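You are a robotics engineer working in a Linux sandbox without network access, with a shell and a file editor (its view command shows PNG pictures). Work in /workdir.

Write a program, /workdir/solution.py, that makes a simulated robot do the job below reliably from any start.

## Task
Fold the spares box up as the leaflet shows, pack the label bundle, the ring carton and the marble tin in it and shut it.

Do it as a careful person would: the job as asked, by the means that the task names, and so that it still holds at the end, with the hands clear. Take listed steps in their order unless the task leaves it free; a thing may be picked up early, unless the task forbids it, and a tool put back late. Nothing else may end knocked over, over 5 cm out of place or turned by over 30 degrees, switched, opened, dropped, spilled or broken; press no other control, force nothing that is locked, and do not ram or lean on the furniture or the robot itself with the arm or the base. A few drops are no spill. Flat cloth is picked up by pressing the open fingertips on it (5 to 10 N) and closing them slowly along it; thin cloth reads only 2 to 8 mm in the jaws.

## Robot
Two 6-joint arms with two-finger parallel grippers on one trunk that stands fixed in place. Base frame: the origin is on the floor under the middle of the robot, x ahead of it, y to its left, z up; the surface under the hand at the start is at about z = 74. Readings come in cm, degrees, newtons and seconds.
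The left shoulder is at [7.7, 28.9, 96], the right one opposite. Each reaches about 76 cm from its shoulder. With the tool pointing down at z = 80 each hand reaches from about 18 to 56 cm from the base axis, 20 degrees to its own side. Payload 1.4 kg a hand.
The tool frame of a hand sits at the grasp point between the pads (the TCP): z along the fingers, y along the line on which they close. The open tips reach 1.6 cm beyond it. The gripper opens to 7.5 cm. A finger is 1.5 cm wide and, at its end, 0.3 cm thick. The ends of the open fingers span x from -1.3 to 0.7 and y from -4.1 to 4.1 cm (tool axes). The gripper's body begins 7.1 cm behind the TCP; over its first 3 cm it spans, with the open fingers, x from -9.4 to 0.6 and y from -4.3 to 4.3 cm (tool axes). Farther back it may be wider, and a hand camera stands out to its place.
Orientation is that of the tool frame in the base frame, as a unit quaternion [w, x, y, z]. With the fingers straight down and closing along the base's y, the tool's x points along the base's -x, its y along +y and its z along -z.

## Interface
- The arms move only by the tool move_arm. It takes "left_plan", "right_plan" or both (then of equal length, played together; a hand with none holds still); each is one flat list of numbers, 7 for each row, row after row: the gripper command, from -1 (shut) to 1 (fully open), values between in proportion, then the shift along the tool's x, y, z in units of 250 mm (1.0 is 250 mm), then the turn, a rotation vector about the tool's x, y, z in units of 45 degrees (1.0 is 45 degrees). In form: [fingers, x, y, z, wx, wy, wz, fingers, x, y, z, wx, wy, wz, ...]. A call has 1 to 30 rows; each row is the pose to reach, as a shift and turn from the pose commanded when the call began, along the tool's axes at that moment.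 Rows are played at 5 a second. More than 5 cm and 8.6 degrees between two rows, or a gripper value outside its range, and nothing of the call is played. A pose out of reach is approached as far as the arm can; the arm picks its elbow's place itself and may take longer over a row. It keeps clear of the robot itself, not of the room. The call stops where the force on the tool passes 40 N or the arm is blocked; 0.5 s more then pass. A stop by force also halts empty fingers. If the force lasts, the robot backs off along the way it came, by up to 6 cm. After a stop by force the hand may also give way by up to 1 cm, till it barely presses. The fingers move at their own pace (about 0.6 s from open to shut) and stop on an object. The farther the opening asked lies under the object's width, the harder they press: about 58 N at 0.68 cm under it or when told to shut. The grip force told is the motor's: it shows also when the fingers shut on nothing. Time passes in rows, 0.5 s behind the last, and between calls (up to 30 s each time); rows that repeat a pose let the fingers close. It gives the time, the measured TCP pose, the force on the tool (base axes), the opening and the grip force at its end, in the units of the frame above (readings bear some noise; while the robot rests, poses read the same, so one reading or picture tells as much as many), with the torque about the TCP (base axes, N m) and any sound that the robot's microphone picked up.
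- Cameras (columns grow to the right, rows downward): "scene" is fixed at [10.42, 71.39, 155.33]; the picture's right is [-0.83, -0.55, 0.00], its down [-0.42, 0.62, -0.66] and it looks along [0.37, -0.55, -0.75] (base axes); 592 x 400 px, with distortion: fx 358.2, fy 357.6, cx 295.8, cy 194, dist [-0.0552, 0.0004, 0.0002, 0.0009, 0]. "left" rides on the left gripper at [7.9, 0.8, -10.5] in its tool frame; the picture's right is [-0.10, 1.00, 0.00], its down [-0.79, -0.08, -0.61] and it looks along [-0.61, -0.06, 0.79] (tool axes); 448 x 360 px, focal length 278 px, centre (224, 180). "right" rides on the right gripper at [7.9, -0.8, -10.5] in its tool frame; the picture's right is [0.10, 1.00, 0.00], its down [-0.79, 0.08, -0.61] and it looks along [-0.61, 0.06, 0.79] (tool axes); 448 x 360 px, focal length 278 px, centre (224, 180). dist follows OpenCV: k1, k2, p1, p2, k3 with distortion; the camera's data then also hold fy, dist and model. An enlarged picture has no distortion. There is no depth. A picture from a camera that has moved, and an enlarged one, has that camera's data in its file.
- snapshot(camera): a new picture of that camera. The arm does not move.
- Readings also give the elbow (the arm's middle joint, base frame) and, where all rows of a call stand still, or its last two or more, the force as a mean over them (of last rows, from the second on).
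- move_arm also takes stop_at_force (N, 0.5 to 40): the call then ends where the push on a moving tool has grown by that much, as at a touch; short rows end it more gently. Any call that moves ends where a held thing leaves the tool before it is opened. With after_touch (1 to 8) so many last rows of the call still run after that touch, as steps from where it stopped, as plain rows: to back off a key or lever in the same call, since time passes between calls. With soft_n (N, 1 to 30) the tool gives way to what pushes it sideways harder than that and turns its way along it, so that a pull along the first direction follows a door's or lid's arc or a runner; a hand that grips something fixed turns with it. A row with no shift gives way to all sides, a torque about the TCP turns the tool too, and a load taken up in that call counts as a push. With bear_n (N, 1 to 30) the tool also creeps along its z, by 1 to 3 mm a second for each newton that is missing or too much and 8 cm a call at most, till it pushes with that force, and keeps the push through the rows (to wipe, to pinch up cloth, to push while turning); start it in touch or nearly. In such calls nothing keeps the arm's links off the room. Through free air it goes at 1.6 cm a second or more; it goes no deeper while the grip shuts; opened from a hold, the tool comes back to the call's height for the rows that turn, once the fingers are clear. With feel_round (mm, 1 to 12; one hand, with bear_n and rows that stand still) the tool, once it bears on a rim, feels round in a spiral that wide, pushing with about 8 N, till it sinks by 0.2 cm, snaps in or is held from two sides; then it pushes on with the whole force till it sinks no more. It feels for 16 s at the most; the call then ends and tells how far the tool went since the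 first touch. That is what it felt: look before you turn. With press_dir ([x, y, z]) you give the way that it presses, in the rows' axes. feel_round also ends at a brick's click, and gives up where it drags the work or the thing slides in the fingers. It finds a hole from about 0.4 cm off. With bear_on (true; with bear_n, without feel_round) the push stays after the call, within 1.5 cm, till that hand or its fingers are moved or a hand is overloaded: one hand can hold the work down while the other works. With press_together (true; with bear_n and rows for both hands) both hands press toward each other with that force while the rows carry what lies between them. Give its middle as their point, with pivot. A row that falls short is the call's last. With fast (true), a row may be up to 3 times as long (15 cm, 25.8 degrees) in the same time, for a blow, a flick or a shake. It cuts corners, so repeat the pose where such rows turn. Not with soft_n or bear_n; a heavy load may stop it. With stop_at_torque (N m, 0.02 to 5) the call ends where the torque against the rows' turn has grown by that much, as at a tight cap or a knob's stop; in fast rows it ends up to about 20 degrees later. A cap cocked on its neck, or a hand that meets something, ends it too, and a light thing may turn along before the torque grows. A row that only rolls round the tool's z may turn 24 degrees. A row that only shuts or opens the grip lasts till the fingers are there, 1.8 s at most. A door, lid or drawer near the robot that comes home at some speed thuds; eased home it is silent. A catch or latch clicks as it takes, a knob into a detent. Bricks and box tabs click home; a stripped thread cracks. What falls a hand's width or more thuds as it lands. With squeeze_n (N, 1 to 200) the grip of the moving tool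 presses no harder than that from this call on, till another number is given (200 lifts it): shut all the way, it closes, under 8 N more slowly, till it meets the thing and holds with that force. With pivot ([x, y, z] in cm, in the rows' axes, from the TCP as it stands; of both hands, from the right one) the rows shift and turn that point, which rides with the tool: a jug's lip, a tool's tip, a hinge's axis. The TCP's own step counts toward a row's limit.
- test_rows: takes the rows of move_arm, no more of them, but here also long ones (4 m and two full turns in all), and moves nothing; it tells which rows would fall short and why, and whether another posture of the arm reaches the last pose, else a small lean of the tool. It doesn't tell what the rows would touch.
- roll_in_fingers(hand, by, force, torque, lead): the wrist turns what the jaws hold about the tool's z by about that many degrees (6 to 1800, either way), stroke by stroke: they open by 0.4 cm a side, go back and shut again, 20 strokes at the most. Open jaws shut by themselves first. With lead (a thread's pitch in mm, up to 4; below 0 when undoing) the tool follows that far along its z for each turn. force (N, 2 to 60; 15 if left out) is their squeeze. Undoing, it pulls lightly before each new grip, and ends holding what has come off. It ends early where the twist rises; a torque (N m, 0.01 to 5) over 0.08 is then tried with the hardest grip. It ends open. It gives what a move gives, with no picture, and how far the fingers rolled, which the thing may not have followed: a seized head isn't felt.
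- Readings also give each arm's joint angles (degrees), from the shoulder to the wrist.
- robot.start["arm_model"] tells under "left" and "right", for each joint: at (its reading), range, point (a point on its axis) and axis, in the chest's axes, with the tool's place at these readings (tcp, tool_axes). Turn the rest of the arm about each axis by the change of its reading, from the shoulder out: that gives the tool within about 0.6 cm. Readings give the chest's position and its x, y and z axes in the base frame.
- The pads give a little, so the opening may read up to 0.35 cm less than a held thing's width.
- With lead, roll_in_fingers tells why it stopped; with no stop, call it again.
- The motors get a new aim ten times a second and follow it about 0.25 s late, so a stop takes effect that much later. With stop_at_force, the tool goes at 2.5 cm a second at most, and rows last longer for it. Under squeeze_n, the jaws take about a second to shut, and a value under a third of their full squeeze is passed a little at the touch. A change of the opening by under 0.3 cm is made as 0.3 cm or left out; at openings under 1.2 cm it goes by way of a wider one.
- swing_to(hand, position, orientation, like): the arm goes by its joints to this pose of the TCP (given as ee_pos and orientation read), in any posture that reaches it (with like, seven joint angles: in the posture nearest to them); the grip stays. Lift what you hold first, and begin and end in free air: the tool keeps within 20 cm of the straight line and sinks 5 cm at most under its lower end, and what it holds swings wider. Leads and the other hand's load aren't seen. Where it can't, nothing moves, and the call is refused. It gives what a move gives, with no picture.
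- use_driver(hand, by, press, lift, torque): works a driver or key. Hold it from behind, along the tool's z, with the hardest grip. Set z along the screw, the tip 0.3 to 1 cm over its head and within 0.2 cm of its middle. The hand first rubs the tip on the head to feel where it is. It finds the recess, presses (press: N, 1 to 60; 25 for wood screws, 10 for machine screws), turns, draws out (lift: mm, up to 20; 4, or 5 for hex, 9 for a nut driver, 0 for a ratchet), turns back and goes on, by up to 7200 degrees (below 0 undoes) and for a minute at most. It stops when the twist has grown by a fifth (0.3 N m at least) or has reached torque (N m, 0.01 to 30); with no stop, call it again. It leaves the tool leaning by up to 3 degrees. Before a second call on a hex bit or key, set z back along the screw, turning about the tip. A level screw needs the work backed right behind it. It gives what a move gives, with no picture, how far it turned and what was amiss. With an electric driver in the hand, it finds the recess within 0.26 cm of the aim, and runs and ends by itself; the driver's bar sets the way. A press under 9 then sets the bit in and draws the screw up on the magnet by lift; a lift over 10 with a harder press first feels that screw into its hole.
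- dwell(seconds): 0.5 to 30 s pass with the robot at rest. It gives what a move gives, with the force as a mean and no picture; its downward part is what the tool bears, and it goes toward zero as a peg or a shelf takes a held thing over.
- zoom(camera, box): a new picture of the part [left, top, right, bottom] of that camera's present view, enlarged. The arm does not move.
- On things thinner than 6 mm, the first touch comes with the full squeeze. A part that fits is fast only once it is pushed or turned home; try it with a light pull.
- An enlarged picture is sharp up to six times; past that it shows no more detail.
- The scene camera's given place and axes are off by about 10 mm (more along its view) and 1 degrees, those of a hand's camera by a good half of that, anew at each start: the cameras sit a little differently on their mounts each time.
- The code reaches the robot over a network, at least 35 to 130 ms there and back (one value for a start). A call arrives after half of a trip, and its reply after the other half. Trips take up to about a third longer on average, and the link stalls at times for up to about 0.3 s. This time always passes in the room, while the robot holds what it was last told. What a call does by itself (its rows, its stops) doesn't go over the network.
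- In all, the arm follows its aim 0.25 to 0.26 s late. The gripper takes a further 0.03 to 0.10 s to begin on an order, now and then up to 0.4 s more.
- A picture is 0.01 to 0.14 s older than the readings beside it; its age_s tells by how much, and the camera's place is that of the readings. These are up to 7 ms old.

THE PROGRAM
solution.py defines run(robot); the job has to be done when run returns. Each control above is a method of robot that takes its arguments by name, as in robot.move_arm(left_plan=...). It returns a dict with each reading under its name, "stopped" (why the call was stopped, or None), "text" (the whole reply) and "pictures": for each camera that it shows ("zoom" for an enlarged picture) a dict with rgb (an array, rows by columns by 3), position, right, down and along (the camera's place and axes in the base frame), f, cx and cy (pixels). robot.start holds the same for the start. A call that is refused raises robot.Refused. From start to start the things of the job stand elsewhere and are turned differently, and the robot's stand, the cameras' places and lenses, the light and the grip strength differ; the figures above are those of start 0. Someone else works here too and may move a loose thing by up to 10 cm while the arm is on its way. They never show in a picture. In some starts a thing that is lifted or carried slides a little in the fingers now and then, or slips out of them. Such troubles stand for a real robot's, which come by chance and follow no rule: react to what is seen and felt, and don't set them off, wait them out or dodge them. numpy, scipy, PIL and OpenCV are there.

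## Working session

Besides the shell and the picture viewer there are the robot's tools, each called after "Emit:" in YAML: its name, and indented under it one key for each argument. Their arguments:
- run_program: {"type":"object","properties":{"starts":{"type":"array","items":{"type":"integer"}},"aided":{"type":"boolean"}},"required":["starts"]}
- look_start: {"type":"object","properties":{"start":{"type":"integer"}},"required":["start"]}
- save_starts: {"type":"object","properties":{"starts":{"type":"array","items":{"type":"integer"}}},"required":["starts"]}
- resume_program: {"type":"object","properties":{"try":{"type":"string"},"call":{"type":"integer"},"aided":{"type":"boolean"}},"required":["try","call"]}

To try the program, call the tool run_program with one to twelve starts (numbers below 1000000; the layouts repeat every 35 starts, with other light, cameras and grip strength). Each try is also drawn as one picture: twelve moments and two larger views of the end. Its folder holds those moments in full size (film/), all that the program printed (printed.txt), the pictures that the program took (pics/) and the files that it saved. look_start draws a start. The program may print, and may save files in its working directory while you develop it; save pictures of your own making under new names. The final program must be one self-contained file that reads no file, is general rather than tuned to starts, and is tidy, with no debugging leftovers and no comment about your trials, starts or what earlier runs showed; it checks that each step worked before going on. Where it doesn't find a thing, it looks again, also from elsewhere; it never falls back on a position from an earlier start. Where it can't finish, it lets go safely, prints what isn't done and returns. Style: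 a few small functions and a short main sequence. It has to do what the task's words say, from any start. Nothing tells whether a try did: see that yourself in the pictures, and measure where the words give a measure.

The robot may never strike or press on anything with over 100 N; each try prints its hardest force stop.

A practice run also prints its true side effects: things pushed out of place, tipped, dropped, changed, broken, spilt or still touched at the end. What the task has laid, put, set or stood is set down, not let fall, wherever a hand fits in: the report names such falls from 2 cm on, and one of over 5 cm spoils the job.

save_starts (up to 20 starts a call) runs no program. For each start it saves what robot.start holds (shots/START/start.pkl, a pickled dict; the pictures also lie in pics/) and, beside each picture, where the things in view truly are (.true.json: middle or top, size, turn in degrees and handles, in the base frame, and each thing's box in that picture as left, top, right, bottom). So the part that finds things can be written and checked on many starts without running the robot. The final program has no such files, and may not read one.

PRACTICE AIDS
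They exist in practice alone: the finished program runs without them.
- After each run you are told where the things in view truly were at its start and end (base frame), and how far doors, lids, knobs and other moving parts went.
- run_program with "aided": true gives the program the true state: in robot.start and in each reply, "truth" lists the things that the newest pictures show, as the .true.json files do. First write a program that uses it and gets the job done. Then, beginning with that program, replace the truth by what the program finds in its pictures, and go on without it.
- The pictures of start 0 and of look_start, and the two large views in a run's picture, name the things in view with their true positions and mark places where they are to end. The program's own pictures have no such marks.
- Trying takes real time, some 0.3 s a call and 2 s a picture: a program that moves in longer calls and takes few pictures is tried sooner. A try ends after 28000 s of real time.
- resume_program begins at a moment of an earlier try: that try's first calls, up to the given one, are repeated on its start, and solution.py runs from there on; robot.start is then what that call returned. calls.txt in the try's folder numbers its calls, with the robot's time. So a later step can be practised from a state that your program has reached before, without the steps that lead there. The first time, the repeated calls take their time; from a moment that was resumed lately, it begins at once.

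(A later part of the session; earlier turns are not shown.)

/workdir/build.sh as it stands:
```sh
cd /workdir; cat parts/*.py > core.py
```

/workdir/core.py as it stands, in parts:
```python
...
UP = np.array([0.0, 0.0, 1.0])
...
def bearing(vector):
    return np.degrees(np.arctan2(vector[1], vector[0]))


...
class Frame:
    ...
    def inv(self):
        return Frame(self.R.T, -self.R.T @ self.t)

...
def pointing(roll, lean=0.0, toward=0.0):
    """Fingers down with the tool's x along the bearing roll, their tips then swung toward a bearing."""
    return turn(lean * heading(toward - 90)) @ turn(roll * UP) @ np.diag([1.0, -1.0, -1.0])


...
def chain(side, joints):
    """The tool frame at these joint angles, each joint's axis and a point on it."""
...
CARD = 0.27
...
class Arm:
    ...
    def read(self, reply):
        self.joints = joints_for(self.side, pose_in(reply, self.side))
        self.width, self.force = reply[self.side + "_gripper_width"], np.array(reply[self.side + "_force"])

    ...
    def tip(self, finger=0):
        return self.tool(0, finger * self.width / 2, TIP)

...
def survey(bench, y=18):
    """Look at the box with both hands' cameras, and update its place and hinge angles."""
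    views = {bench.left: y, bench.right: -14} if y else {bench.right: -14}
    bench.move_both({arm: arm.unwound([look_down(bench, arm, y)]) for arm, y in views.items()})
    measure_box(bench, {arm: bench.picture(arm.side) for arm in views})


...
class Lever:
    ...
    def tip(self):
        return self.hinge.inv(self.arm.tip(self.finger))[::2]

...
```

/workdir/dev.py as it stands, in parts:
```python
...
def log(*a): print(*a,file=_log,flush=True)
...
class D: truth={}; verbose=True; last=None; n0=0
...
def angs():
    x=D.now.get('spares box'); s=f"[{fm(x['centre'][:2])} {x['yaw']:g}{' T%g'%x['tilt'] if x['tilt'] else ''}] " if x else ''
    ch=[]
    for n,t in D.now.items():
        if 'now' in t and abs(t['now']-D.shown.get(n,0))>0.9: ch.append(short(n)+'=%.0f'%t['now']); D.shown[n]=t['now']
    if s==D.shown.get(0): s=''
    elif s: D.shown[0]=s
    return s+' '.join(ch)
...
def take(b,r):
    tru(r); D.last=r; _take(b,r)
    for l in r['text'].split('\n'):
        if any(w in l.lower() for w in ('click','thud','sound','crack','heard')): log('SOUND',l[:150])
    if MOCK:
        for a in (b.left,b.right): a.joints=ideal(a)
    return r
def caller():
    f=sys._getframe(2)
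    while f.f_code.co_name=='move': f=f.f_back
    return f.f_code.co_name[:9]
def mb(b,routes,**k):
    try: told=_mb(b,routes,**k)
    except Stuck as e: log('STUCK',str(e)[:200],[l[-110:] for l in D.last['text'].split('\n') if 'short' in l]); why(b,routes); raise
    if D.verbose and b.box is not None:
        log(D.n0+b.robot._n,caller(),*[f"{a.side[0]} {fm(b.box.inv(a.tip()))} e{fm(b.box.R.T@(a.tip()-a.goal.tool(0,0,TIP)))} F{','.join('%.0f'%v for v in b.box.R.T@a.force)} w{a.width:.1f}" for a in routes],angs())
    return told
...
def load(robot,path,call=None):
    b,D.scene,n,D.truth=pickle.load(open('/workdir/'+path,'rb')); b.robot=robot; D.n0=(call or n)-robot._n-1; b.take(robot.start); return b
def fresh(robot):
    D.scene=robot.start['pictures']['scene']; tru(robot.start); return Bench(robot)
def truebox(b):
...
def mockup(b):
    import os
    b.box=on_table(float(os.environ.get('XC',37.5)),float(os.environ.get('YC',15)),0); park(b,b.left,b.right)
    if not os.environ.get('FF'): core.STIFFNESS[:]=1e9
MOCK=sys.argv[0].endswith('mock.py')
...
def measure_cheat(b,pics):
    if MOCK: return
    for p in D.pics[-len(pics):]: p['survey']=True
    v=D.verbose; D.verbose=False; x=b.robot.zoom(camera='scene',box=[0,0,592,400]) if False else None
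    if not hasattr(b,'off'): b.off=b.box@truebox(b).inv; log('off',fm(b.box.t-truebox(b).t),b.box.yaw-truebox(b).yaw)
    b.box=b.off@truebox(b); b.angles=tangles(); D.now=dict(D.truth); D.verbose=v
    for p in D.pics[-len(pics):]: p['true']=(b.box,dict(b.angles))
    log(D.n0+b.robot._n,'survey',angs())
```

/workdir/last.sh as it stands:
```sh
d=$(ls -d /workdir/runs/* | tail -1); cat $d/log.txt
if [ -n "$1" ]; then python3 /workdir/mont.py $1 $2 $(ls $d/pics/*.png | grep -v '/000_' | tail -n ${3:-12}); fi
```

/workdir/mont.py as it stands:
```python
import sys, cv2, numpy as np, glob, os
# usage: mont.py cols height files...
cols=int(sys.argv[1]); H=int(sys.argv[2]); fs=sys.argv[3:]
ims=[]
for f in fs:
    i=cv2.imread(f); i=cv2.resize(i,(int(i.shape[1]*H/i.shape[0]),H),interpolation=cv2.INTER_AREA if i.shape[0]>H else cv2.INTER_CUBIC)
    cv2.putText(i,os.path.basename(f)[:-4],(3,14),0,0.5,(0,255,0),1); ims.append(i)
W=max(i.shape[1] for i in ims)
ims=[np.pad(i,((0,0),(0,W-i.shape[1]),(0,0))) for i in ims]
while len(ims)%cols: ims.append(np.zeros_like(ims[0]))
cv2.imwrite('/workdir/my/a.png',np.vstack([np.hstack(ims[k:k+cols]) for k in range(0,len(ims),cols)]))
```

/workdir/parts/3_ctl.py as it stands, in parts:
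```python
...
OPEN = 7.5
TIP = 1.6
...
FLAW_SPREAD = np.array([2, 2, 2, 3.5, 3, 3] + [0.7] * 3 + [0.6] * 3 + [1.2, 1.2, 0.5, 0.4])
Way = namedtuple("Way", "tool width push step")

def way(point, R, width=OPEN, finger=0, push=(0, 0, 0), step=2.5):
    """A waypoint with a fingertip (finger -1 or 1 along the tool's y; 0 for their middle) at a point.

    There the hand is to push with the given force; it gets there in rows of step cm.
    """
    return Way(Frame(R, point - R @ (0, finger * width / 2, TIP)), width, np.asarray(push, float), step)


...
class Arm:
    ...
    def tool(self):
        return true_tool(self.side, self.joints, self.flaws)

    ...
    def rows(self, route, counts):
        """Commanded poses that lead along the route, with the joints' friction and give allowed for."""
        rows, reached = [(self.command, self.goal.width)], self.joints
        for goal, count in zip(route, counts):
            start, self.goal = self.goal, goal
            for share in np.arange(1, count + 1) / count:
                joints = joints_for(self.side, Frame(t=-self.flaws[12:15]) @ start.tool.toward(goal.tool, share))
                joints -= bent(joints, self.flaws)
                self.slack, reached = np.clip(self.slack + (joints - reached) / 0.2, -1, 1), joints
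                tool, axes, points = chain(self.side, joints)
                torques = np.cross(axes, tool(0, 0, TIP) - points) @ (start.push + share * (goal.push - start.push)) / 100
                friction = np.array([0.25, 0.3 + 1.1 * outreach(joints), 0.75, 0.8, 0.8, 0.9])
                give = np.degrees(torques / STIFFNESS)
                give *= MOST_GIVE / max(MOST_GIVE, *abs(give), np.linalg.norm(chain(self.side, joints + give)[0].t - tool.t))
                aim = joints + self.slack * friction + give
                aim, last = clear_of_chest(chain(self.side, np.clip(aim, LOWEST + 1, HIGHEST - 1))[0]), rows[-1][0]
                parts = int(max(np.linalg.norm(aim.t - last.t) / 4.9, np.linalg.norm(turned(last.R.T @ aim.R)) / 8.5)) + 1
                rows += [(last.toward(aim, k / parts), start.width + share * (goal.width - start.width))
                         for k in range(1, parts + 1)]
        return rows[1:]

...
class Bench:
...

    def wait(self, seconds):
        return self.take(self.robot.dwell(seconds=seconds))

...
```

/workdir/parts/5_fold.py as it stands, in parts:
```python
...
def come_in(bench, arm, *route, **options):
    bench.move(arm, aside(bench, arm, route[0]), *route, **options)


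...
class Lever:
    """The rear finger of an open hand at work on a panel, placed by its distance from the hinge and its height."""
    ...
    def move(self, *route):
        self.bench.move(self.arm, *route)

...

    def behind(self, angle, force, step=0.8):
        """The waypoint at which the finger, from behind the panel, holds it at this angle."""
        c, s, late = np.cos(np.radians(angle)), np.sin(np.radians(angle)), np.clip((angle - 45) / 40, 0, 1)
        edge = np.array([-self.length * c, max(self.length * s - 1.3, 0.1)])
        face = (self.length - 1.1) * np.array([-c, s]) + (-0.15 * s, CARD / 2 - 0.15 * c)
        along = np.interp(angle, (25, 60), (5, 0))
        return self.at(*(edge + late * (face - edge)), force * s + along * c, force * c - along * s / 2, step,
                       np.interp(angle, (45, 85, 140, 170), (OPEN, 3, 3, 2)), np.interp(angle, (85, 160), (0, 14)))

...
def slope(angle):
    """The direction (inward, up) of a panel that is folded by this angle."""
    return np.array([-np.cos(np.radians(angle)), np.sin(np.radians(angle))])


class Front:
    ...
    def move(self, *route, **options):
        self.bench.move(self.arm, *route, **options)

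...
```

```bash
cd /workdir; cat > brief.sh <<'E'
# brief.sh N: key lines of the last N runs
for d in $(ls -d /workdir/runs/* | tail -${1:-1}); do echo "== $d"; grep -E "survey|STUCK|SOUND|CK|Stuck|Error|found|laid|off|^ \{|NOTE" $d/log.txt | cut -c1-${2:-170}; cat $d/printed.txt | cut -c1-150; done
E
chmod +x brief.sh; ./brief.sh 4
```

```text
== /workdir/runs/088_start0
found 41.9,14.3,74.0 29.461743647521974 
laid 38.0,15.0,74.0 2.744193343864907 
off -0.6,0.3,0.0 -0.2762444908629811
68 survey 
CK cal 68
86 survey l -0.1,18.0,16.9 e-0.1,0.0,-0.1 F2,0,2 w7.5 r 0.3,-13.9,17.0 e0.3,0.1,-0.0 F-3,-2,-0 w7.5 
88 survey 
106 survey l -0.1,17.9,17.1 e-0.1,-0.1,0.1 F3,-0,1 w7.5 r -0.2,-14.1,16.8 e-0.2,-0.1,-0.2 F-4,-2,0 w7.5 
108 survey 
CK sides 108
117 survey l -0.2,17.9,16.9 e-0.2,-0.1,-0.1 F3,0,2 w7.5 r 0.1,-13.9,16.9 e0.1,0.1,-0.1 F5,3,1 w7.3 
119 survey 
128 survey l -0.2,18.0,17.0 e-0.2,-0.0,0.0 F3,-0,0 w7.5 r 0.1,-13.9,16.9 e0.1,0.1,-0.1 F5,3,1 w7.3 
130 survey 
138 survey l -0.2,18.1,16.7 e-0.2,0.1,-0.3 F-0,-0,-1 w7.5 r 0.0,-14.0,17.1 e0.0,-0.0,0.1 F-3,-3,-2 w7.5 
140 survey 
148 survey l -0.1,18.1,16.9 e-0.1,0.1,-0.1 F-0,0,-2 w7.3 r -0.3,-14.0,16.8 e-0.3,-0.0,-0.2 F-3,-3,-2 w7.5 
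150 survey 
158 survey l -0.3,18.0,16.9 e-0.3,-0.0,-0.1 F-0,-1,-2 w7.5 r -0.2,-13.7,17.0 e-0.2,0.3,-0.0 F-2,-2,-0 w7.5 
160 survey 
168 survey l -0.4,18.1,16.8 e-0.4,0.1,-0.2 F-0,-0,-2 w7.3 r -0.4,-14.1,16.7 e-0.4,-0.1,-0.3 F-3,-3,-1 w7.5 
170 survey 
CK ears 170
185 survey l -0.3,18.0,16.9 e-0.3,0.0,-0.1 F3,1,-0 w7.5 r 0.1,-14.4,16.9 e0.1,-0.4,-0.1 F-1,-1,-2 w7.5 
187 survey 
199 survey l -0.2,17.8,16.9 e-0.2,-0.2,-0.1 F2,-0,1 w7.5 r -0.0,-13.9,16.5 e-0.0,0.1,-0.5 F-4,-4,-1 w7.5 
201 survey 
219 survey l -0.1,18.0,17.0 e-0.1,-0.0,0.0 F2,0,1 w7.5 r -0.1,-14.0,17.0 e-0.1,-0.0,0.0 F-0,-1,-2 w7.5 [40.2,6.2 15] iw=64 wt=11 fw=50 lfe=82 rfe=93 ld=-0 ls=79 rs=78
221 survey 
239 survey l -0.0,18.0,17.1 e-0.0,-0.0,0.1 F3,0,1 w7.5 r -0.2,-14.1,16.8 e-0.2,-0.1,-0.2 F1,-1,-2 w7.5 
241 survey 
259 survey l -0.2,18.1,16.9 e-0.2,0.1,-0.1 F3,-1,0 w7.5 r -0.2,-14.0,16.6 e-0.2,0.0,-0.4 F0,-0,-1 w7.5 
261 survey 
STUCK stopped in row 15 (left hand): the force on the tool passed its limit at 43 N (the readings are from after the stop); the commanded pose is now the measured one []
279 survey l 1.6,17.5,19.4 e1.6,-0.5,2.4 F4,-0,-0 w7.5 r -0.5,-14.2,15.4 e-0.5,-0.2,-1.6 F1,-0,-2 w7.5 rs=78
281 survey 
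run:18 fold_front:1089 achieve:1059 Stuck("couldn't roll the inner wall in")
Trying again to roll the inner wall in: stopped in row 15 (left hand): the force on the tool passed its limit at 43 N (the readings are from after the
== /workdir/runs/088_start12
found 36.6,8.6,74.0 -14.953155246663401 
laid 37.8,14.4,74.0 -1.810355607831844 
off -0.6,-0.3,0.0 0.40460738543666963
56 survey 
CK cal 56
81 survey l -0.0,18.0,17.0 e-0.0,-0.0,0.0 F3,0,1 w7.5 r -0.0,-14.2,16.9 e-0.0,-0.2,-0.1 F0,-0,-2 w7.5 
83 survey 
101 survey l -0.2,17.9,16.9 e-0.2,-0.1,-0.1 F2,-0,1 w7.5 r -0.1,-14.0,16.7 e-0.1,0.0,-0.3 F-4,-3,-1 w7.5 
103 survey 
CK sides 103
112 survey l -0.2,17.8,17.0 e-0.2,-0.2,0.0 F3,-0,1 w7.5 r 0.1,-13.8,17.0 e0.1,0.2,0.0 F3,4,1 w7.3 
114 survey 
123 survey l -0.2,17.9,17.0 e-0.2,-0.1,-0.0 F3,1,1 w7.5 r 0.1,-13.8,17.1 e0.1,0.2,0.1 F4,3,-1 w7.3 
125 survey 
133 survey l -0.2,18.0,17.0 e-0.2,-0.0,-0.0 F-1,0,-1 w7.3 r -0.2,-14.3,16.8 e-0.2,-0.3,-0.2 F-4,-3,-1 w7.5 
135 survey 
143 survey l -0.1,18.0,16.9 e-0.1,-0.0,-0.1 F0,0,-3 w7.3 r -0.1,-14.1,16.5 e-0.1,-0.1,-0.5 F-3,-4,-2 w7.5 
145 survey 
CK ears 145
160 survey l -0.2,18.0,16.9 e-0.2,0.0,-0.1 F3,2,1 w7.5 r -0.1,-14.2,16.7 e-0.1,-0.2,-0.3 F-4,-4,-1 w7.5 
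162 survey 
174 survey l -0.2,17.9,16.8 e-0.2,-0.1,-0.2 F0,-1,-2 w7.5 r -0.3,-14.0,16.7 e-0.3,0.0,-0.3 F-4,-4,-1 w7.5 
176 survey 
194 survey l -0.3,18.0,16.9 e-0.3,0.0,-0.1 F3,1,0 w7.5 r -0.0,-14.2,16.9 e-0.0,-0.2,-0.1 F-0,-1,-2 w7.5 
196 survey 
SOUND heard: click, click
201 survey l -0.3,18.0,17.0 e-0.3,-0.0,0.0 F1,0,-2 w7.5 r -0.3,-14.0,16.7 e-0.3,0.0,-0.3 F-3,-2,-1 w7.5 
203 survey 
CK front 203
208 survey l 0.0,27.0,17.1 e0.0,0.0,0.1 F2,-0,1 w7.5 r 0.1,-13.8,17.0 e0.1,0.2,0.0 F2,2,1 w7.5 
210 survey 
CK shifted 210
236 survey l -0.2,32.9,16.8 e-0.2,-0.1,-0.2 F-1,-0,-2 w7.5 r 0.0,-14.1,16.8 e0.0,-0.1,-0.2 F-1,-2,-1 w7.5 
238 survey 
263 survey l -0.1,32.9,16.6 e-0.1,-0.1,-0.4 F-3,-2,-1 w7.5 r -0.2,-14.2,16.8 e-0.2,-0.2,-0.2 F-3,-2,-1 w7.5 
265 survey 
STUCK stopped in row 11 (right hand): the arm was blocked; the commanded pose is now the measured one []
270 survey l -0.0,32.9,16.5 e-0.0,-0.1,-0.5 F-4,-1,-1 w7.5 r -0.4,-14.2,16.7 e-0.4,-0.2,-0.3 F-3,-2,-2 w7.5 
272 survey 
296 survey l 0.0,32.9,16.5 e0.0,-0.1,-0.5 F-4,-1,-1 w7.5 r -0.2,-14.2,16.8 e-0.2,-0.2,-0.2 F-3,-3,-1 w7.5 
298 survey 
run:20 fold_lid_panels:1105 crease:1071 achieve:1059 Stuck("couldn't fold the wing")
Trying again to fold the wing: the finger slips off the card's edge
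Trying again to fold the wing: the finger slips off the card's edge
Trying again to fold the wing: stopped in row 11 (right hand): the arm was blocked; the commanded pose is now the measured one
Trying again to fold the wing: the finger slips off the card's edge
== /workdir/runs/088_start17
found 38.1,15.6,74.0 -10.028362902568675 
laid 37.7,14.6,74.0 -2.3737741176732228 
off -0.4,-0.6,0.0 0.08355352781550973
50 survey 
CK cal 50
68 survey l -0.3,17.9,17.0 e-0.3,-0.1,0.0 F3,0,1 w7.5 r 0.0,-13.9,17.4 e0.0,0.1,0.4 F1,2,-0 w7.5 
70 survey 
88 survey l -0.2,18.0,17.0 e-0.2,0.0,0.0 F3,-0,0 w7.5 r -0.2,-13.9,16.8 e-0.2,0.1,-0.2 F-2,-4,-2 w7.5 
90 survey 
CK sides 90
99 survey l -0.1,17.8,17.0 e-0.1,-0.2,-0.0 F3,-1,1 w7.5 r -0.1,-13.8,17.0 e-0.1,0.2,-0.0 F4,4,1 w7.5 
101 survey 
110 survey l -0.2,17.8,17.0 e-0.2,-0.2,0.0 F3,0,1 w7.5 r -0.0,-13.8,17.0 e-0.0,0.2,0.0 F2,3,1 w7.3 
112 survey 
120 survey l -0.0,17.9,17.0 e-0.0,-0.1,0.0 F-0,-1,-1 w7.3 r -0.0,-14.1,16.7 e-0.0,-0.1,-0.3 F-3,-2,-1 w7.5 
122 survey 
130 survey l -0.1,18.0,16.9 e-0.1,-0.0,-0.1 F-0,-0,-2 w7.5 r -0.2,-14.3,17.0 e-0.2,-0.3,0.0 F-3,-4,-0 w7.5 
132 survey 
CK ears 132
147 survey l -0.3,18.0,16.9 e-0.3,0.0,-0.1 F3,1,1 w7.5 r -0.2,-14.1,16.8 e-0.2,-0.1,-0.2 F-4,-4,-2 w7.5 
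149 survey 
174 survey l -0.3,18.0,16.9 e-0.3,0.0,-0.1 F2,1,0 w7.5 r -0.0,-14.1,16.9 e-0.0,-0.1,-0.1 F3,3,1 w7.5 
176 survey 
194 survey l -0.1,18.1,17.0 e-0.1,0.1,0.0 F2,1,0 w7.5 r -0.3,-14.0,17.1 e-0.3,-0.0,0.1 F-0,-0,-3 w7.5 [38.4,4.9 4] iw=49 wt=23 fw=54 lfe=82 ld=-0
196 survey 
STUCK stopped in row 15 (left hand): the force on the tool passed its limit at 46 N (the readings are from after the stop); the commanded pose is now the measured one []
214 survey l 1.8,18.2,19.1 e1.8,0.2,2.1 F3,0,2 w7.5 r -0.2,-14.2,16.0 e-0.2,-0.2,-1.0 F1,0,-2 w7.5 rs=78
216 survey 
234 survey l 1.9,18.4,19.7 e1.9,0.4,2.7 F4,-0,0 w7.5 r -0.3,-14.3,16.0 e-0.3,-0.3,-1.0 F0,1,-1 w7.5 
236 survey 
254 survey l 1.8,18.2,19.4 e1.8,0.2,2.4 F3,1,1 w7.5 r -0.4,-14.1,16.0 e-0.4,-0.1,-1.0 F0,-0,-2 w7.5 fw=42
256 survey 
run:18 fold_front:1089 achieve:1059 Stuck("couldn't roll the inner wall in")
Trying again to raise the front wall: the finger slips off the card's edge
Trying again to roll the inner wall in: stopped in row 15 (left hand): the force on the tool passed its limit at 46 N (the readings are from after the
== /workdir/runs/088_start6
found 41.8,6.4,74.0 14.119219764331453 
laid 37.7,14.1,74.0 0.9784933217450107 
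run:14 gauge:590 Stuck("the left hand's camera doesn't make out the blank")
```

```bash
cd /workdir; sed -i 's/grep -E "survey|/grep -E "survey [^lr]|/' brief.sh; python3 - <<'E'
s=open('dev.py').read()
s=s.replace("if D.verbose and b.box is not None:","if D.verbose and b.box is not None and caller() not in ('survey','park'):")
s=s.replace("log(D.n0+b.robot._n,'survey',angs())","D.shown=dict(D.seen); log(D.n0+b.robot._n,'survey',angs()); D.seen=dict(D.shown)")
s+="D.seen={}\n"
open('dev.py','w').write(s)
E
for n in 0 12; do echo == $n; awk '/CK ears/{f=1} f' runs/088_start$n/log.txt | grep -v "survey l" | head -38 | cut -c1-150; done
```

```text
== 0
CK ears 170
172 come_in l -3.1,2.0,0.0 e-0.6,0.5,-0.3 F-1,6,25 w0.0 
173 come_in r -2.4,-15.9,3.6 e-0.4,-0.2,-0.3 F0,-0,2 w5.0 
174 meet_edge r -2.5,-16.7,0.1 e-0.5,-0.2,-0.5 F1,1,7 w7.5 
175 meet_edge r -2.4,-15.2,0.2 e-0.4,1.0,0.2 F-5,-5,3 w7.5 [39.7,14.0 10] 
176 meet_edge r -2.4,-14.8,0.2 e-0.4,0.4,0.4 F-4,-12,6 w7.5 
177 pry r -2.3,-13.9,4.1 e-0.3,0.4,0.5 F-2,-11,0 w7.5 iw=13 wt=14 fw=7
178 pry r -2.4,-6.9,7.4 e-0.4,6.1,1.6 F-2,-1,-1 w7.5 fw=-0 wt=29 iw=-0
179 pry r -1.8,-7.8,4.7 e0.2,-0.0,-0.3 F-6,-4,-1 w7.5 
180 pry r -2.4,-16.2,2.7 e-0.4,-0.1,-0.4 F6,2,-1 w7.5 [39.7,13.9 10] wt=25
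182 raise_wal r -2.0,-7.9,7.6 e-0.0,0.1,-0.4 F-4,-4,2 w1.5 iw=6 wt=48 fw=76 ls=76 lfe=86
183 raise_wal r -1.8,-17.5,8.8 e0.2,0.0,0.1 F-1,0,-2 w1.5 iw=2 wt=29 lfe=82 fw=36
184 let_go l -0.8,14.2,11.0 e0.1,0.3,0.0 F3,-0,-1 w0.0 r -1.9,-17.9,10.5 e-0.1,-0.4,-0.5 F-1,1,-2 w1.5 
187 survey 
188 park r -16.3,-45.9,17.1 e-0.2,0.2,0.1 F-1,-1,2 w7.5 
190 come_in l -2.3,-12.7,6.6 e-0.3,0.3,-0.2 F-0,-0,2 w6.0 
191 crease_ri l -2.4,-12.7,6.5 e-0.4,0.3,-0.3 F-3,3,-1 w1.8 [39.6,14.2 9] fw=37
192 crease_ri l -2.4,-14.6,3.1 e-0.4,-0.3,-0.1 F3,-3,12 w0.2 [39.9,14.0 9] iw=14 wt=63 fw=0
193 crease_ri l -2.4,-13.3,3.3 e-0.4,0.1,-0.0 F2,-0,11 w0.2 iw=16 wt=80
194 crease_ri l -2.5,-12.4,3.1 e-0.5,0.3,-0.0 F-0,2,13 w0.2 wt=95
195 crease_ri l -2.5,-12.0,2.5 e-0.5,0.1,-0.2 F-2,4,16 w0.2 [40.1,13.3 10] iw=14 wt=114
196 crease_ri l -2.1,-12.2,5.8 e-0.1,0.2,-0.3 F3,-3,-1 w0.2 [40.0,14.2 9 T1] iw=6 wt=69 fw=22
197 crease_ri l -2.2,-11.6,10.8 e-0.2,-0.0,-0.0 F-0,0,-1 w4.0 [40.0,14.2 9] iw=5 wt=59 fw=20
198 let_go l 2.1,14.2,10.6 e-0.1,0.3,-0.4 F2,-0,-1 w4.0 
201 survey 
203 come_in l -3.4,1.9,0.0 e-0.9,0.4,-0.2 F-2,4,24 w0.0 
204 come_in r -2.2,-9.5,3.1 e-0.2,-0.5,-0.5 F-4,-2,1 w7.5 
205 roll r -2.1,-7.1,6.5 e-0.1,-1.0,-0.9 F-4,-7,2 w7.5 fw=66
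206 roll r -2.1,-7.8,6.0 e-0.1,-1.2,-0.9 F-0,-7,3 w6.3 iw=6 wt=72 fw=62 ls=76
207 roll r -2.1,-7.1,4.9 e-0.1,-1.1,-0.3 F-4,-6,6 w5.9 iw=12 wt=87 fw=65 lfe=101 ls=79 rfe=117 rs=68
208 roll r -2.0,-6.6,4.6 e-0.0,-0.8,0.0 F-4,-5,9 w5.8 iw=14 wt=88 fw=71 lfe=112 ls=83 rfe=134 rs=75
209 roll r -2.0,-7.2,5.0 e0.0,-1.3,-0.3 F4,-2,4 w5.8 iw=12 wt=89 fw=62 lfe=96 ls=82 rfe=110
210 roll r -2.1,-6.3,4.4 e-0.1,-0.4,0.6 F-3,-3,12 w5.8 iw=14 fw=75 lfe=115 ls=86 rfe=133 rs=84
211 roll r -2.0,-6.1,4.2 e-0.0,0.1,1.3 F-4,-3,14 w5.8 iw=14 fw=77 lfe=119 ls=88 rfe=139 rs=88
212 roll r -2.0,-5.9,4.1 e0.0,0.8,2.0 F-9,-9,12 w5.8 iw=17 wt=86 fw=80 lfe=122 ls=91 rfe=145 rs=92
213 roll r -1.9,-5.8,4.2 e0.1,1.7,2.6 F-8,-10,11 w5.8 [40.1,14.2 10 T1] iw=20 wt=83 lfe=121
214 square_up r -1.7,-5.8,4.2 e0.3,1.7,3.2 F1,1,10 w5.8 [40.1,14.2 10] iw=22 wt=81 lfe=119
215 square_up r -1.8,-5.4,4.0 e0.2,2.1,3.0 F-6,-6,10 w5.0 [40.2,14.2 10] iw=110 wt=-8 fw=90 lfe=90 ls=81
== 12
CK ears 145
147 come_in l -3.1,1.8,0.0 e-0.6,0.3,-0.2 F-2,4,25 w0.0 
148 come_in r -2.2,-15.8,3.5 e-0.2,-0.1,-0.3 F1,-0,1 w5.0 [38.6,14.2 1] 
149 meet_edge r -2.3,-16.7,0.2 e-0.3,-0.2,-0.3 F-0,0,8 w7.5 
150 meet_edge r -2.2,-15.8,0.4 e-0.2,0.4,0.1 F-2,-6,6 w7.5 
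151 meet_edge r -2.3,-14.9,0.4 e-0.3,0.9,0.5 F-4,-12,6 w7.5 
152 pry r -2.1,-13.9,4.3 e-0.1,0.4,0.5 F1,-12,1 w7.5 iw=14 wt=15 fw=6
153 pry r -1.7,-6.8,7.8 e0.3,6.2,1.7 F0,-2,-2 w7.5 fw=-0 wt=25 iw=0
154 pry r -2.0,-7.8,4.8 e-0.0,-0.2,-0.2 F-4,-4,0 w7.5 
155 pry r -2.2,-16.1,2.8 e-0.2,-0.1,-0.3 F3,3,-2 w7.5 
157 raise_wal r -1.8,-7.9,7.9 e0.2,0.1,-0.1 F-2,-5,1 w1.5 iw=7 wt=43 fw=78 lfe=86
158 raise_wal r -1.7,-17.3,8.9 e0.3,0.3,0.2 F0,1,-2 w1.5 iw=3 wt=26 lfe=85 fw=37
159 let_go l -2.4,13.7,10.9 e0.1,0.2,-0.1 F2,1,-1 w0.0 r -1.8,-17.6,10.7 e-0.1,-0.3,-0.3 F-1,1,-1 w1.5 
162 survey 
163 park r -8.6,-47.8,16.9 e-0.4,-0.0,-0.1 F-2,-0,-1 w7.5 
165 come_in l -2.1,-12.6,6.6 e-0.1,0.4,-0.2 F0,-0,1 w6.0 
166 crease_ri l -2.2,-13.0,6.5 e-0.2,-0.0,-0.3 F-3,4,1 w1.8 [38.6,14.3 1] 
167 crease_ri l -2.2,-14.6,3.4 e-0.2,-0.4,0.1 F4,-2,11 w0.2 [38.4,13.8 2] iw=16 wt=61 fw=0
168 crease_ri l -2.1,-13.5,3.5 e-0.1,-0.2,0.2 F1,0,13 w0.2 [38.5,13.8 2] iw=18 wt=79
169 crease_ri l -2.1,-12.8,3.3 e-0.1,-0.1,0.2 F0,2,13 w0.2 wt=94
170 crease_ri l -2.0,-11.9,2.7 e0.0,0.1,-0.0 F-1,5,18 w0.2 wt=112
171 crease_ri l -2.1,-12.3,5.8 e-0.1,0.1,-0.3 F3,-2,-1 w0.2 [38.5,14.2 1 T1] iw=8 wt=68 fw=22
172 crease_ri l -2.0,-11.8,10.7 e-0.0,-0.2,-0.1 F-1,-0,-0 w4.0 [38.6,14.2 1] iw=7 wt=58 fw=21
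173 let_go l -1.3,14.1,11.0 e0.0,0.0,0.0 F2,-1,0 w4.0 
176 survey 
178 come_in l -3.4,1.7,0.0 e-0.9,0.2,-0.2 F-2,5,24 w0.0 
179 come_in r -2.1,-9.7,3.1 e-0.1,-0.8,-0.6 F-3,-5,2 w7.5 [38.6,14.1 1] fw=14
180 roll r -2.0,-6.7,6.8 e0.0,-0.6,-0.6 F-3,-7,2 w7.5 fw=73
181 roll r -2.1,-6.6,6.7 e-0.1,-0.0,-0.1 F-1,-3,2 w6.1 wt=57 fw=82 lfe=92 rfe=89
182 roll r -2.0,-5.7,5.2 e-0.0,0.2,0.1 F-3,-4,4 w5.5 wt=65 iw=10 fw=91 lfe=109 ls=81 rfe=105 rs=83
183 roll r -2.1,-5.8,4.9 e-0.1,0.1,0.4 F-3,-4,8 w5.2 wt=68 iw=17 lfe=112 ls=84 rfe=107 rs=85
184 roll r -2.0,-5.9,5.0 e-0.0,0.0,-0.2 F3,2,-0 w5.5 wt=73 iw=10 fw=88 lfe=106 rfe=102
185 roll r -2.2,-5.8,4.0 e-0.2,0.1,0.2 F-3,-4,10 w5.0 wt=82 iw=17 fw=91 lfe=110 ls=91 rfe=106 rs=90
186 roll r -2.2,-5.9,3.8 e-0.2,0.3,0.9 F-3,-6,13 w4.6 wt=79 iw=27 lfe=108 rfe=105
187 roll r -2.5,-6.7,1.0 e-0.5,-0.1,-1.2 F-3,-3,3 w3.1 iw=56 fw=89 wt=97 lfe=90 ls=90 rfe=90
188 roll r -2.5,-7.3,1.0 e-0.5,0.1,-0.5 F-2,-4,2 w1.9 iw=87 wt=80 ls=89 rs=89
189 square_up r -2.2,-7.8,1.2 e-0.2,-0.2,0.2 F3,4,0 w0.8 fw=90 iw=111 wt=70
190 square_up r -2.4,-7.7,1.1 e-0.4,-0.2,0.1 F-4,-9,2 w0.9 iw=108 wt=72
```

```bash
cd /workdir; awk '/CK cal/{f=1} /CK ears/{f=0} f' runs/088_start0/log.txt | grep -v "survey" | grep -E "\[|=" | cut -c1-130 | sed 's/ r .* w[0-9.]* / /'
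```

```text
75 pry [39.0,13.8 6] ls=12
76 pry [39.5,13.7 8] ls=24
77 pry ls=50
78 pry ls=22
79 fold ls=96
80 fold ls=118
81 fold ls=138 lfe=-6 lbe=-6
82 fold ls=140 lfe=-12 lbe=-12
84 fold ls=82 lfe=-1 lbe=-1
85 let_go l 6.4,12.7,9.4 e-0.2,-0.1,-0.2 F3,2,-2 w0.0 [39.5,13.6 8] ls=79
89 come_in [39.5,13.7 8] 
91 come_in l 11.5,2.8,3.5 e-0.5,-0.2,-0.3 F0,-0,0 w5.0 [39.6,13.7 8] 
95 pry l 11.5,2.9,1.2 e0.2,-0.1,-0.6 F12,-1,-3 w7.5 rs=9
96 pry l 11.2,3.0,2.3 e0.3,-0.0,-0.5 F11,-0,-2 w7.5 rs=22
97 pry l 10.6,3.0,3.4 e0.3,-0.0,-0.3 F12,-0,0 w7.5 rs=35
98 pry l 12.7,3.2,2.2 e-0.6,0.2,-0.0 F-4,1,2 w7.5 rs=12
99 fold l 8.4,3.0,4.6 e-1.0,0.0,0.0 F8,-1,1 w3.0 rs=96
100 fold l 7.7,3.0,4.3 e0.4,0.0,0.0 F-1,2,3 w3.0 rs=105
101 fold l 5.8,3.1,3.4 e-0.1,0.1,0.2 F-2,2,6 w3.0 rs=136 rbe=-3 rfe=-3
102 fold l 5.7,3.1,3.3 e-0.1,0.1,0.1 F-1,1,7 w3.0 rs=137 rbe=-5 rfe=-5
104 fold l 9.5,3.2,4.3 e-0.2,0.2,-0.1 F-2,-0,-0 w3.6 rs=82 rbe=-1 rfe=-1
105 let_go l 6.8,13.5,9.3 e0.1,0.4,-0.2 F4,-1,-0 w3.6 [39.2,13.7 8] rs=78
111 come_in l -5.1,11.0,1.6 e0.3,-0.3,0.1 F-4,0,2 w3.7 lbe=50 ls=85
112 swing_ear l -4.4,8.0,1.4 e-0.2,-0.2,-0.1 F-2,1,1 w3.4 lbe=94 ls=79
113 swing_ear l -7.8,3.9,1.0 e-0.5,-0.0,-0.2 F-1,1,0 w3.0 lbe=164 ls=70
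115 swing_ear l -4.3,9.9,8.1 e0.3,-0.1,0.0 F1,-0,-2 w3.4 lbe=91
122 come_in l 4.9,11.3,1.3 e-0.5,-0.1,-0.2 F4,1,-1 w3.7 rbe=50 rs=82
123 swing_ear l 3.9,8.0,1.2 e-0.4,-0.4,-0.2 F3,2,-1 w3.1 rbe=92 rs=76
124 swing_ear l 7.0,4.0,1.0 e-0.3,-0.1,-0.1 F-4,1,0 w3.1 rbe=152 rs=51
126 swing_ear l 4.5,10.1,7.9 e-0.1,-0.0,-0.1 F1,0,-1 w3.4 rbe=84 rs=62
132 come_in lfe=41 ls=92
133 swing_ear lfe=87
134 swing_ear [39.3,13.7 8] lfe=149 ls=88
136 swing_ear [39.4,13.7 8] lfe=82 ls=78
142 come_in rfe=6 rs=74
143 swing_ear rfe=1
144 swing_ear rs=87
146 swing_ear [39.3,13.7 8] rs=78
152 come_in rfe=47 rs=90
153 swing_ear rfe=87 rs=85
154 swing_ear [39.6,14.0 9] rfe=108 rs=82
156 swing_ear [39.6,13.9 9] rfe=60 rs=78
163 swing_ear rfe=88 rs=74
164 swing_ear [39.6,14.0 10] rfe=166 rs=56
166 swing_ear rfe=93 rs=62
```

```bash
cd /workdir; awk '/CK shifted/{f=1} f' runs/088_start12/log.txt | grep -v "survey" | head -26 | cut -c1-130; python3 - <<'E'
import pickle
for n in (0,12,17):
    print(n,[(p['true'][0].t[:2].round(1),round(p['true'][0].yaw)) for p in pickle.load(open(f'runs/088_start{n}/pics.pkl','rb')) if 'true' in p and p['cam']=='left'])
E
```

```text
CK shifted 210
211 fold_lid_ l -11.5,23.1,10.3 e-0.2,0.1,0.1 F2,-0,0 w3.0 
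213 come_in r -0.1,19.2,-0.1 e-1.1,-0.3,-0.3 F-0,-6,18 w0.0 [38.5,4.7 1] 
214 come_in l -11.5,22.9,3.6 e-0.8,-0.1,-0.2 F1,-1,2 w5.0 
215 meet_edge l -12.4,23.2,0.1 e-0.8,0.2,-0.4 F0,-0,3 w7.5 
216 meet_edge l -8.5,23.2,0.9 e3.3,0.2,0.7 F-0,-1,-2 w7.5 
217 meet_edge l -2.0,23.5,2.0 e6.4,0.5,2.1 F-2,1,1 w7.5 
218 pry l 6.2,23.3,6.0 e7.8,0.3,3.4 F-0,1,-2 w7.5 
219 pry l 5.6,23.1,4.8 e0.1,0.1,-0.2 F-3,0,1 w7.5 
220 pry l -10.4,22.9,2.9 e-0.3,-0.1,-0.2 F2,-1,-1 w7.5 
221 meet_edge l -10.8,23.1,0.1 e-0.7,0.1,-0.4 F1,0,2 w7.5 
222 meet_edge l -9.5,23.1,0.3 e0.8,0.1,0.1 F-4,-0,2 w7.5 
223 meet_edge l -9.3,23.1,-0.0 e0.1,0.1,0.1 F-10,2,8 w7.5 
224 pry l -8.7,23.3,1.2 e0.4,0.3,-0.2 F-8,2,-5 w7.5 [38.7,4.9 0] llw=13
225 pry l -0.1,23.2,5.6 e8.2,0.2,3.3 F1,0,-2 w7.5 [38.8,4.9 0] llw=0
226 pry l -0.6,23.1,4.8 e0.2,0.1,-0.2 F-4,-0,1 w7.5 
227 pry l -10.5,22.8,3.1 e-0.2,-0.2,-0.0 F2,-0,-0 w7.5 
228 meet_edge l -11.0,23.4,-0.1 e-0.8,0.4,-0.6 F0,-0,2 w7.5 
229 meet_edge l -8.9,23.2,0.3 e1.7,0.2,0.3 F-3,2,2 w7.5 
230 meet_edge l -8.7,23.1,0.0 e0.1,0.1,0.3 F-10,2,10 w7.5 
231 pry l -8.2,23.3,1.3 e0.3,0.3,-0.1 F-9,2,-7 w7.5 [38.9,5.0 -1] llw=14
232 pry l 0.1,23.2,5.5 e7.9,0.2,3.2 F0,1,-2 w7.5 [39.0,5.1 -1] llw=0
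233 pry l -0.3,23.1,4.9 e0.3,0.1,-0.1 F-2,-0,-1 w7.5 
234 pry l -10.2,22.9,2.9 e-0.3,-0.1,-0.2 F2,-1,-2 w7.5 
235 let_go l -7.2,22.7,11.7 e0.0,-0.1,-0.3 F-3,0,0 w7.5 r 0.4,-16.3,11.9 e-0.1,-0.1,-0.1 F3,1,-0 w0.0 [38.9,5.0 -1] 
239 fold_lid_ l -11.3,23.1,10.2 e-0.1,0.1,-0.0 F2,2,0 w3.0 
0 [(array([37.9, 14.2]), 4), (array([38.9, 13.9]), 8), (array([38.6, 14. ]), 8), (array([38.6, 14. ]), 8), (array([38.6, 14. ]), 8), (array([38.8, 14. ]), 8), (array([38.7, 14. ]), 8), (array([39. , 14.2]), 9), (array([39. , 14.3]), 10), (array([39.1, 14.2]), 10), (array([39.4, 14.5]), 9), (array([39.5,  6.4]), 15), (array([39.8,  5.3]), 14), (array([39.9,  4.8]), 13), (array([40.2,  3.3]), 11)]
12 [(array([37.4, 14.3]), -4), (array([38.3, 13.7]), 1), (array([38. , 13.9]), 1), (array([38. , 13.9]), 1), (array([38. , 13.9]), 1), (array([38.1, 14. ]), 1), (array([38., 14.]), 1), (array([38. , 13.9]), 1), (array([38. , 13.9]), 1), (array([38. , 13.8]), 1), (array([38. , 13.8]), 1), (array([38. ,  4.1]), 1), (array([38.4,  4.7]), -1), (array([39.3,  5.6]), -3), (array([39.3,  5.8]), -3), (array([39.7,  6.2]), -5)]
17 [(array([37.1, 14.3]), -3), (array([37.9, 13.8]), 2), (array([37.7, 14. ]), 2), (array([37.7, 14. ]), 2), (array([37.7, 14. ]), 2), (array([37.9, 14. ]), 2), (array([37.9, 14. ]), 2), (array([37.9, 13.9]), 2), (array([38. , 13.9]), 2), (array([38. ,  4.3]), 4), (array([38. ,  2.6]), 2), (array([38.5,  3.5]), 2), (array([38.8,  0.3]), -3)]
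```

```bash
cd /workdir; python3 - <<'E'
s=open('parts/3_ctl.py').read()
s=s.replace('Way = namedtuple("Way", "tool width push step")','Way = namedtuple("Way", "tool width push step twist", defaults=[np.zeros(3), 1.0, np.zeros(3)])')
s=s.replace('''                torques = np.cross(axes, tool(0, 0, TIP) - points) @ (start.push + share * (goal.push - start.push)) / 100
''','''                push, twist = start.push + share * (goal.push - start.push), start.twist + share * (goal.twist - start.twist)
                torques = (np.cross(axes, tool(0, 0, TIP) - points) @ push + axes @ twist) / 100
''')
s=s.replace('''    def wait(self, seconds):''','''    def recover(self, arm):
        """After a stop the robot's aim is known only roughly: give it a new one."""
        arm.command = chain(arm.side, arm.joints)[0]
        x, y, z, w = Rotation.from_matrix(arm.command.R).as_quat()
        self.take(self.robot.swing_to(hand=arm.side, position=arm.command.t.tolist(), orientation=[w, x, y, z]))

    def wait(self, seconds):''')
open('parts/3_ctl.py','w').write(s)
s=open('parts/5_fold.py').read()
s=s.replace('''    def behind(self, angle, force, step=0.8):''','''    def pinch_up(self, end=36, squeeze=14):
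        """Pin the card with the front finger, squeeze the panel's edge with the rear one, and tilt the hand to lift it."""
        def at(angle, front, rear, width=None, gap=0.0, rise=0.0, step=0.8):
            edge = (self.length + gap) * slope(angle)
            span = (pin, CARD) - edge
            R, middle = self.hinge.R @ pointing(self.roll, bearing(span)), edge + span / 2
            goal = way(self.hinge(middle[0], 0, middle[1] + rise), R, width or np.linalg.norm(span) - 1, 0, -(front + rear) * UP, step)
            return goal._replace(twist=self.hinge.R[:, 1] * (front - rear) * span[0] / 2)

        pin = OPEN - 0.8 - self.length
        come_in(self.bench, self.arm, at(0, 0, 0, OPEN, 0.8, 8, 2.5), at(0, 0, 0, OPEN, 0.8, 1.3, 1.5), at(0, 2, 2, OPEN, 0.8), at(0, 2, 2, OPEN, 0.8))
        self.move(*[at(0, front, 5, OPEN, 0.8) for front in (8, 14, 18, 18)])
        self.bench.move(self.arm, *[at(0, 18, 5)] * 5, squeeze_n=squeeze)
        self.move(at(0, 19, 1), at(0, 20, -2), *[at(angle, 20, -3.5) for angle in (4, 8, 12)])
        self.move(*[at(angle, 20, -3.5) for angle in (16, 20, 24)])
        self.move(*[at(angle, 20, -3) for angle in (30, end, end)])
        self.move(at(24, 15, -2), *[at(18, 5, 0, OPEN)] * 2, at(18, 0, 0, OPEN, 0.8), at(0, 0, 0, OPEN, 0.8, 5, 1.5))

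    def behind(self, angle, force, step=0.8):''')
open('parts/5_fold.py','w').write(s)
E
sh build.sh
cat > solution.py <<'E'
import sys; sys.path.insert(0,'/workdir')
from dev import *
core.measure_box=measure_cheat
@guard
def run(robot):
    if MOCK: b=fresh(robot); mockup(b)
    else: b=load(robot,'runs/088_start12/ck_shifted.pkl'); D.now=D.truth
    for a in (b.left,b.right): a.goal=Way(*a.goal[:4])
    for name,along,roll in ((("wing",-1),22,-90),(("wing",1),-22,90),("flap",-2,-90)):
        Lever(b,b.left,name,along,4.45,roll,0,0).pinch_up()
        survey(b,33)
E
FF=1 GAP=2.0 YC=4 XC=38 python3 mock.py 17; tail -2 tmp/log.txt; sed -n 209,213p runs/088_start12/calls.txt
```

```text
start 17 calls 32
28 pinch_up l -2.0,28.6,1.4 e0.0,-0.0,0.0 F0,0,-0 w5.3 
29 pinch_up l -2.0,29.4,5.1 e0.0,0.0,0.0 F0,0,-0 w7.5 
209 496.4 s snapshot
210 501.8 s move_arm
211 508.4 s move_arm
212 511.3 s move_arm
213 513.3 s move_arm
```

```bash
cd /workdir; sed -i 's/D.n0=(call or n)-robot._n-1;/D.n0=(call or n)-robot._n;/; s/tru(robot.start); return Bench(robot)/tru(robot.start); D.n0=-robot._n; return Bench(robot)/' dev.py; sed -i "s/ck_shifted.pkl')/ck_shifted.pkl',209)/" solution.py
```

```text
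(no output)
```

Emit:
resume_program:
  try: "runs/088_start12"
  call: 209
  aided: true

```text
start 12: the program ran to its end; ended at 567 s after 32 calls; force stops 0; side effects: none; picture: runs/089_start12/film.png
truly, at the start (base frame, cm): spares box middle [37.0, 8.7, 74.1], turned -16.0 degrees; label bundle middle [49.8, -15.4, 74.9], turned -49.0 degrees; spares box inside top [37.1, 8.8, 74.3], turned -16.0 degrees; ring carton middle [26.5, -29.8, 75.0], turned 70.0 degrees; marble tin middle [33.3, -19.5, 75.0], turned 25.0 degrees; spindle gear middle [38.9, -33.5, 77.5], turned -90.0 degrees; spares box left front ear middle [21.8, 2.2, 74.1], turned to -0.0 degrees (shut 90.0, open 0.0); spares box left side middle [24.7, 12.3, 74.1], turned to 0.0 degrees (shut 90.0, open 0.0); spares box inner wall middle [32.4, -7.2, 74.1], turned to -0.0 degrees (shut 90.0, open 0.0); spindle gear middle [47.4, -33.5, 77.5], turned -90.0 degrees; spares box front wall middle [34.0, -1.5, 74.1], turned to -0.0 degrees (shut 90.0, open 0.0); spares box wall top middle [33.2, -4.3, 74.1], turned to -0.0 degrees (shut 90.0, open 0.0); big gear middle [29.4, -41.5, 77.0], turned -90.0 degrees; spares box left back ear middle [27.7, 22.4, 74.1], turned to 0.0 degrees (shut 90.0, open 0.0); idler gear middle [40.4, -42.5, 75.4], turned -90.0 degrees; spares box right front ear middle [46.3, -5.0, 74.1], turned to -0.0 degrees (shut 90.0, open 0.0)
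truly, at the end (base frame, cm): spares box middle [38.5, 4.6, 74.2], turned 1.0 degrees; label bundle middle [49.8, -15.4, 74.9], turned -49.0 degrees; spares box inside top [38.5, 4.7, 74.3], turned 1.0 degrees; ring carton middle [26.5, -29.8, 75.0], turned 70.0 degrees; marble tin middle [33.3, -19.5, 75.0], turned 25.0 degrees; spares box wall top middle [38.6, -3.0, 79.4], turned to 90.9 degrees (shut 90.0, open 0.0); spares box front wall middle [38.6, -3.4, 76.8], turned to 89.5 degrees (shut 90.0, open 0.0); spares box inner wall middle [38.6, -2.7, 76.8], turned to 88.3 degrees (shut 90.0, open 0.0); spares box lid flap middle [38.1, 34.8, 74.2], turned to 1.3 degrees (shut 90.0, open 0.0); spares box lid middle [38.2, 25.2, 74.1], turned to 0.0 degrees (shut 90.0, open 0.0); spares box left side middle [28.3, 4.4, 76.8], turned to 89.3 degrees (shut 90.0, open 0.0); spares box right side middle [48.7, 4.7, 76.8], turned to 89.3 degrees (shut 90.0, open 0.0); spares box left lid wing middle [26.5, 25.3, 74.2], turned to 0.1 degrees (shut 90.0, open 0.0); spares box right lid wing middle [49.9, 25.7, 74.2], turned to 2.4 degrees (shut 90.0, open 0.0); filling nozzle middle [40.9, 58.0, 76.5], turned -90.0 degrees; filling nozzle middle [33.4, 58.0, 76.5], turned -90.0 degrees
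truly, parts that move: spares box left front ear turns from 90 (shut) to 0 (open) degrees: -0 at the start, -11.8 to 153.6 on the way, 89.6 at the end; spares box left side turns from 90 (shut) to 0 (open) degrees: 0 at the start, 0 to 140.3 on the way, 89.3 at the end; spares box inner wall turns from 90 (shut) to 0 (open) degrees: -0 at the start, -0 to 110.6 on the way, 88.3 at the end; spares box front wall turns from 90 (shut) to 0 (open) degrees: -0 at the start, -0 to 91.6 on the way, 89.5 at the end; spares box wall top turns from 90 (shut) to 0 (open) degrees: -0 at the start, -0 to 111.6 on the way, 90.9 at the end; spares box left back ear turns from 90 (shut) to 0 (open) degrees: 0 at the start, -11.7 to 166.6 on the way, 92.4 at the end; spares box right front ear turns from 90 (shut) to 0 (open) degrees: -0 at the start, -12.6 to 158.2 on the way, 89.6 at the end; spares box back wall turns from 90 (shut) to 0 (open) degrees: -0 at the start, -0.1 to -0 on the way, -0 at the end
```

```bash
cd /workdir; ./last.sh
```

```text
211 come_in l -12.3,22.3,-0.3 e-1.1,0.3,-0.4 F-2,1,9 w7.5 [38.5,4.4 1] wt=91 lbe=92 fw=90 iw=88 lfe=90 rfe=90 ls=89
212 pinch_up l -12.4,22.4,-0.3 e-1.2,0.4,-0.4 F-2,-0,15 w7.5 
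213 pinch_up l -11.7,22.3,-0.3 e-0.9,0.3,-0.5 F1,-1,12 w5.7 [38.4,4.4 1] 
214 pinch_up l -11.8,22.3,0.2 e-1.0,0.3,-0.4 F-0,1,14 w5.6 
215 pinch_up l -11.6,22.3,0.7 e-1.0,0.3,-0.3 F-0,2,15 w5.6 
216 pinch_up l -11.3,22.3,1.1 e-0.9,0.3,-0.3 F-2,1,15 w5.2 
217 pinch_up l -11.1,22.0,5.0 e0.1,0.0,-0.1 F2,-1,0 w7.5 
  pic rs=89
220 survey [38.4,4.4 1] lfe=90 ls=89 iw=88 fw=90 wt=91 lbe=92 rfe=90 rbe=88 rs=89
222 come_in l 10.8,22.2,-0.1 e-0.4,0.2,-0.3 F-0,1,8 w7.5 
223 pinch_up l 10.7,22.3,-0.3 e-0.5,0.3,-0.4 F2,1,22 w7.5 
224 pinch_up l 10.7,22.2,-0.2 e-0.1,0.2,-0.4 F4,1,20 w7.4 rlw=1
225 pinch_up l 10.7,22.2,0.4 e-0.0,0.2,-0.2 F3,1,14 w7.3 rlw=14
226 pinch_up l 10.2,22.3,0.6 e-0.4,0.3,-0.4 F2,1,14 w5.7 rlw=2
227 pinch_up l 10.0,22.2,1.0 e-0.4,0.2,-0.5 F1,1,13 w5.3 [38.5,4.4 1] 
228 pinch_up l 11.8,21.9,5.1 e0.6,-0.1,-0.0 F-4,0,0 w7.5 
231 survey [38.5,4.4 1] rlw=2
232 come_in l -2.5,29.3,-0.1 e-0.5,-0.1,-0.2 F1,1,8 w7.5 
233 pinch_up l -2.5,29.5,-0.2 e-0.5,0.1,-0.3 F-1,-0,16 w7.5 
234 pinch_up l -2.5,29.2,-0.1 e-0.5,0.2,-0.3 F0,1,16 w6.6 [38.5,4.6 1] 
235 pinch_up l -2.5,29.2,0.4 e-0.5,0.2,-0.2 F1,2,13 w6.6 lf=12
236 pinch_up l -2.4,28.9,0.7 e-0.4,0.1,-0.3 F-1,1,15 w5.6 lf=1
237 pinch_up l -2.4,28.7,1.1 e-0.4,0.1,-0.4 F-2,0,17 w5.3 
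238 pinch_up l -2.0,29.6,5.0 e-0.0,0.2,-0.2 F-0,-1,-1 w7.5 
241 survey [38.5,4.6 1] lf=1
```

```bash
cd /workdir; cat > solution.py <<'E'
import sys; sys.path.insert(0,'/workdir')
from dev import *
core.measure_box=measure_cheat
def pinch(self,name,squeeze,N,stages,bias=0,tilt=0):
    def at(angle, front, rear, width=None, gap=0.0, rise=0.0, step=0.8):
        edge = (self.length + gap) * slope(angle)
        span = (pin, CARD) - edge
        R, middle = self.hinge.R @ pointing(self.roll, bearing(span)), edge + span / 2
        goal = way(self.hinge(middle[0]+bias, 0, middle[1] + rise), R, 3 if width is None else width, 0, -(front + rear) * UP, step)
        return goal._replace(twist=self.hinge.R[:, 1] * (front - rear) * span[0] / 2)
    def ex(): log('   ',D.now.get(name,{}).get('now'),'w',D.last['left_gripper_width'],'g',D.last['left_grasp_force'],'rear',self.tip().round(2),'front',self.hinge.inv(self.arm.tip(-self.finger))[::2].round(2),'F',(self.hinge.R.T@self.arm.force).round())
    pin = OPEN - 0.8 - self.length
    self.move(at(0, 0, 0, OPEN, 0.8, 8, 2.5), at(0, 0, 0, OPEN, 0.8, 1.3, 1.5), at(0, 2, 2, OPEN, 0.8), at(0, 2, 2, OPEN, 0.8))
    self.move(*[at(0, front*N, 5, OPEN, 0.8) for front in (.4, .75, 1, 1)])
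    self.bench.move(self.arm, *[at(0, N, 5)] * 7, squeeze_n=squeeze); ex()
    for i,st in enumerate(stages):
        self.move(*([at(0, N+1, 1), at(0, N+2, -2)] if i==0 else []), *[at(angle, N+2, -3.5) for angle in st]); ex()
        if self.arm.width<4.5: break
    self.move(*[at(18, 5, 0, OPEN)] * 3, at(18, 0, 0, OPEN, 0.8), at(0, 0, 0, OPEN, 0.8, 5, 1.5)); ex()
@guard
def run(robot):
    b=load(robot,'runs/088_start12/ck_shifted.pkl',209); D.now=D.truth; D.verbose=False
    for a in (b.left,b.right): a.goal=Way(*a.goal[:4])
    L=Lever(b,b.left,("wing",1),-22,4.45,90,0,0)
    log('A'); pinch(L,'right lid wing',14,18,[(3,),(6,),(9,),(12,),(15,),(18,),(22,),(26,)])
    log('B'); pinch(L,'right lid wing',22,26,[(4,8),(12,16),(20,24),(30,36)])
    L=Lever(b,b.left,"flap",-2,4.45,-90,0,0)
    log('C'); pinch(L,'lid flap',14,18,[(6,12,18,24,30,36)])
    L=Lever(b,b.left,("wing",-1),22,4.45,-90,0,0)
    log('D'); pinch(L,'left lid wing',18,24,[(6,12,18,24,30,36)],0.9)
    survey(b,33)
E
```

```text
(no output)
```

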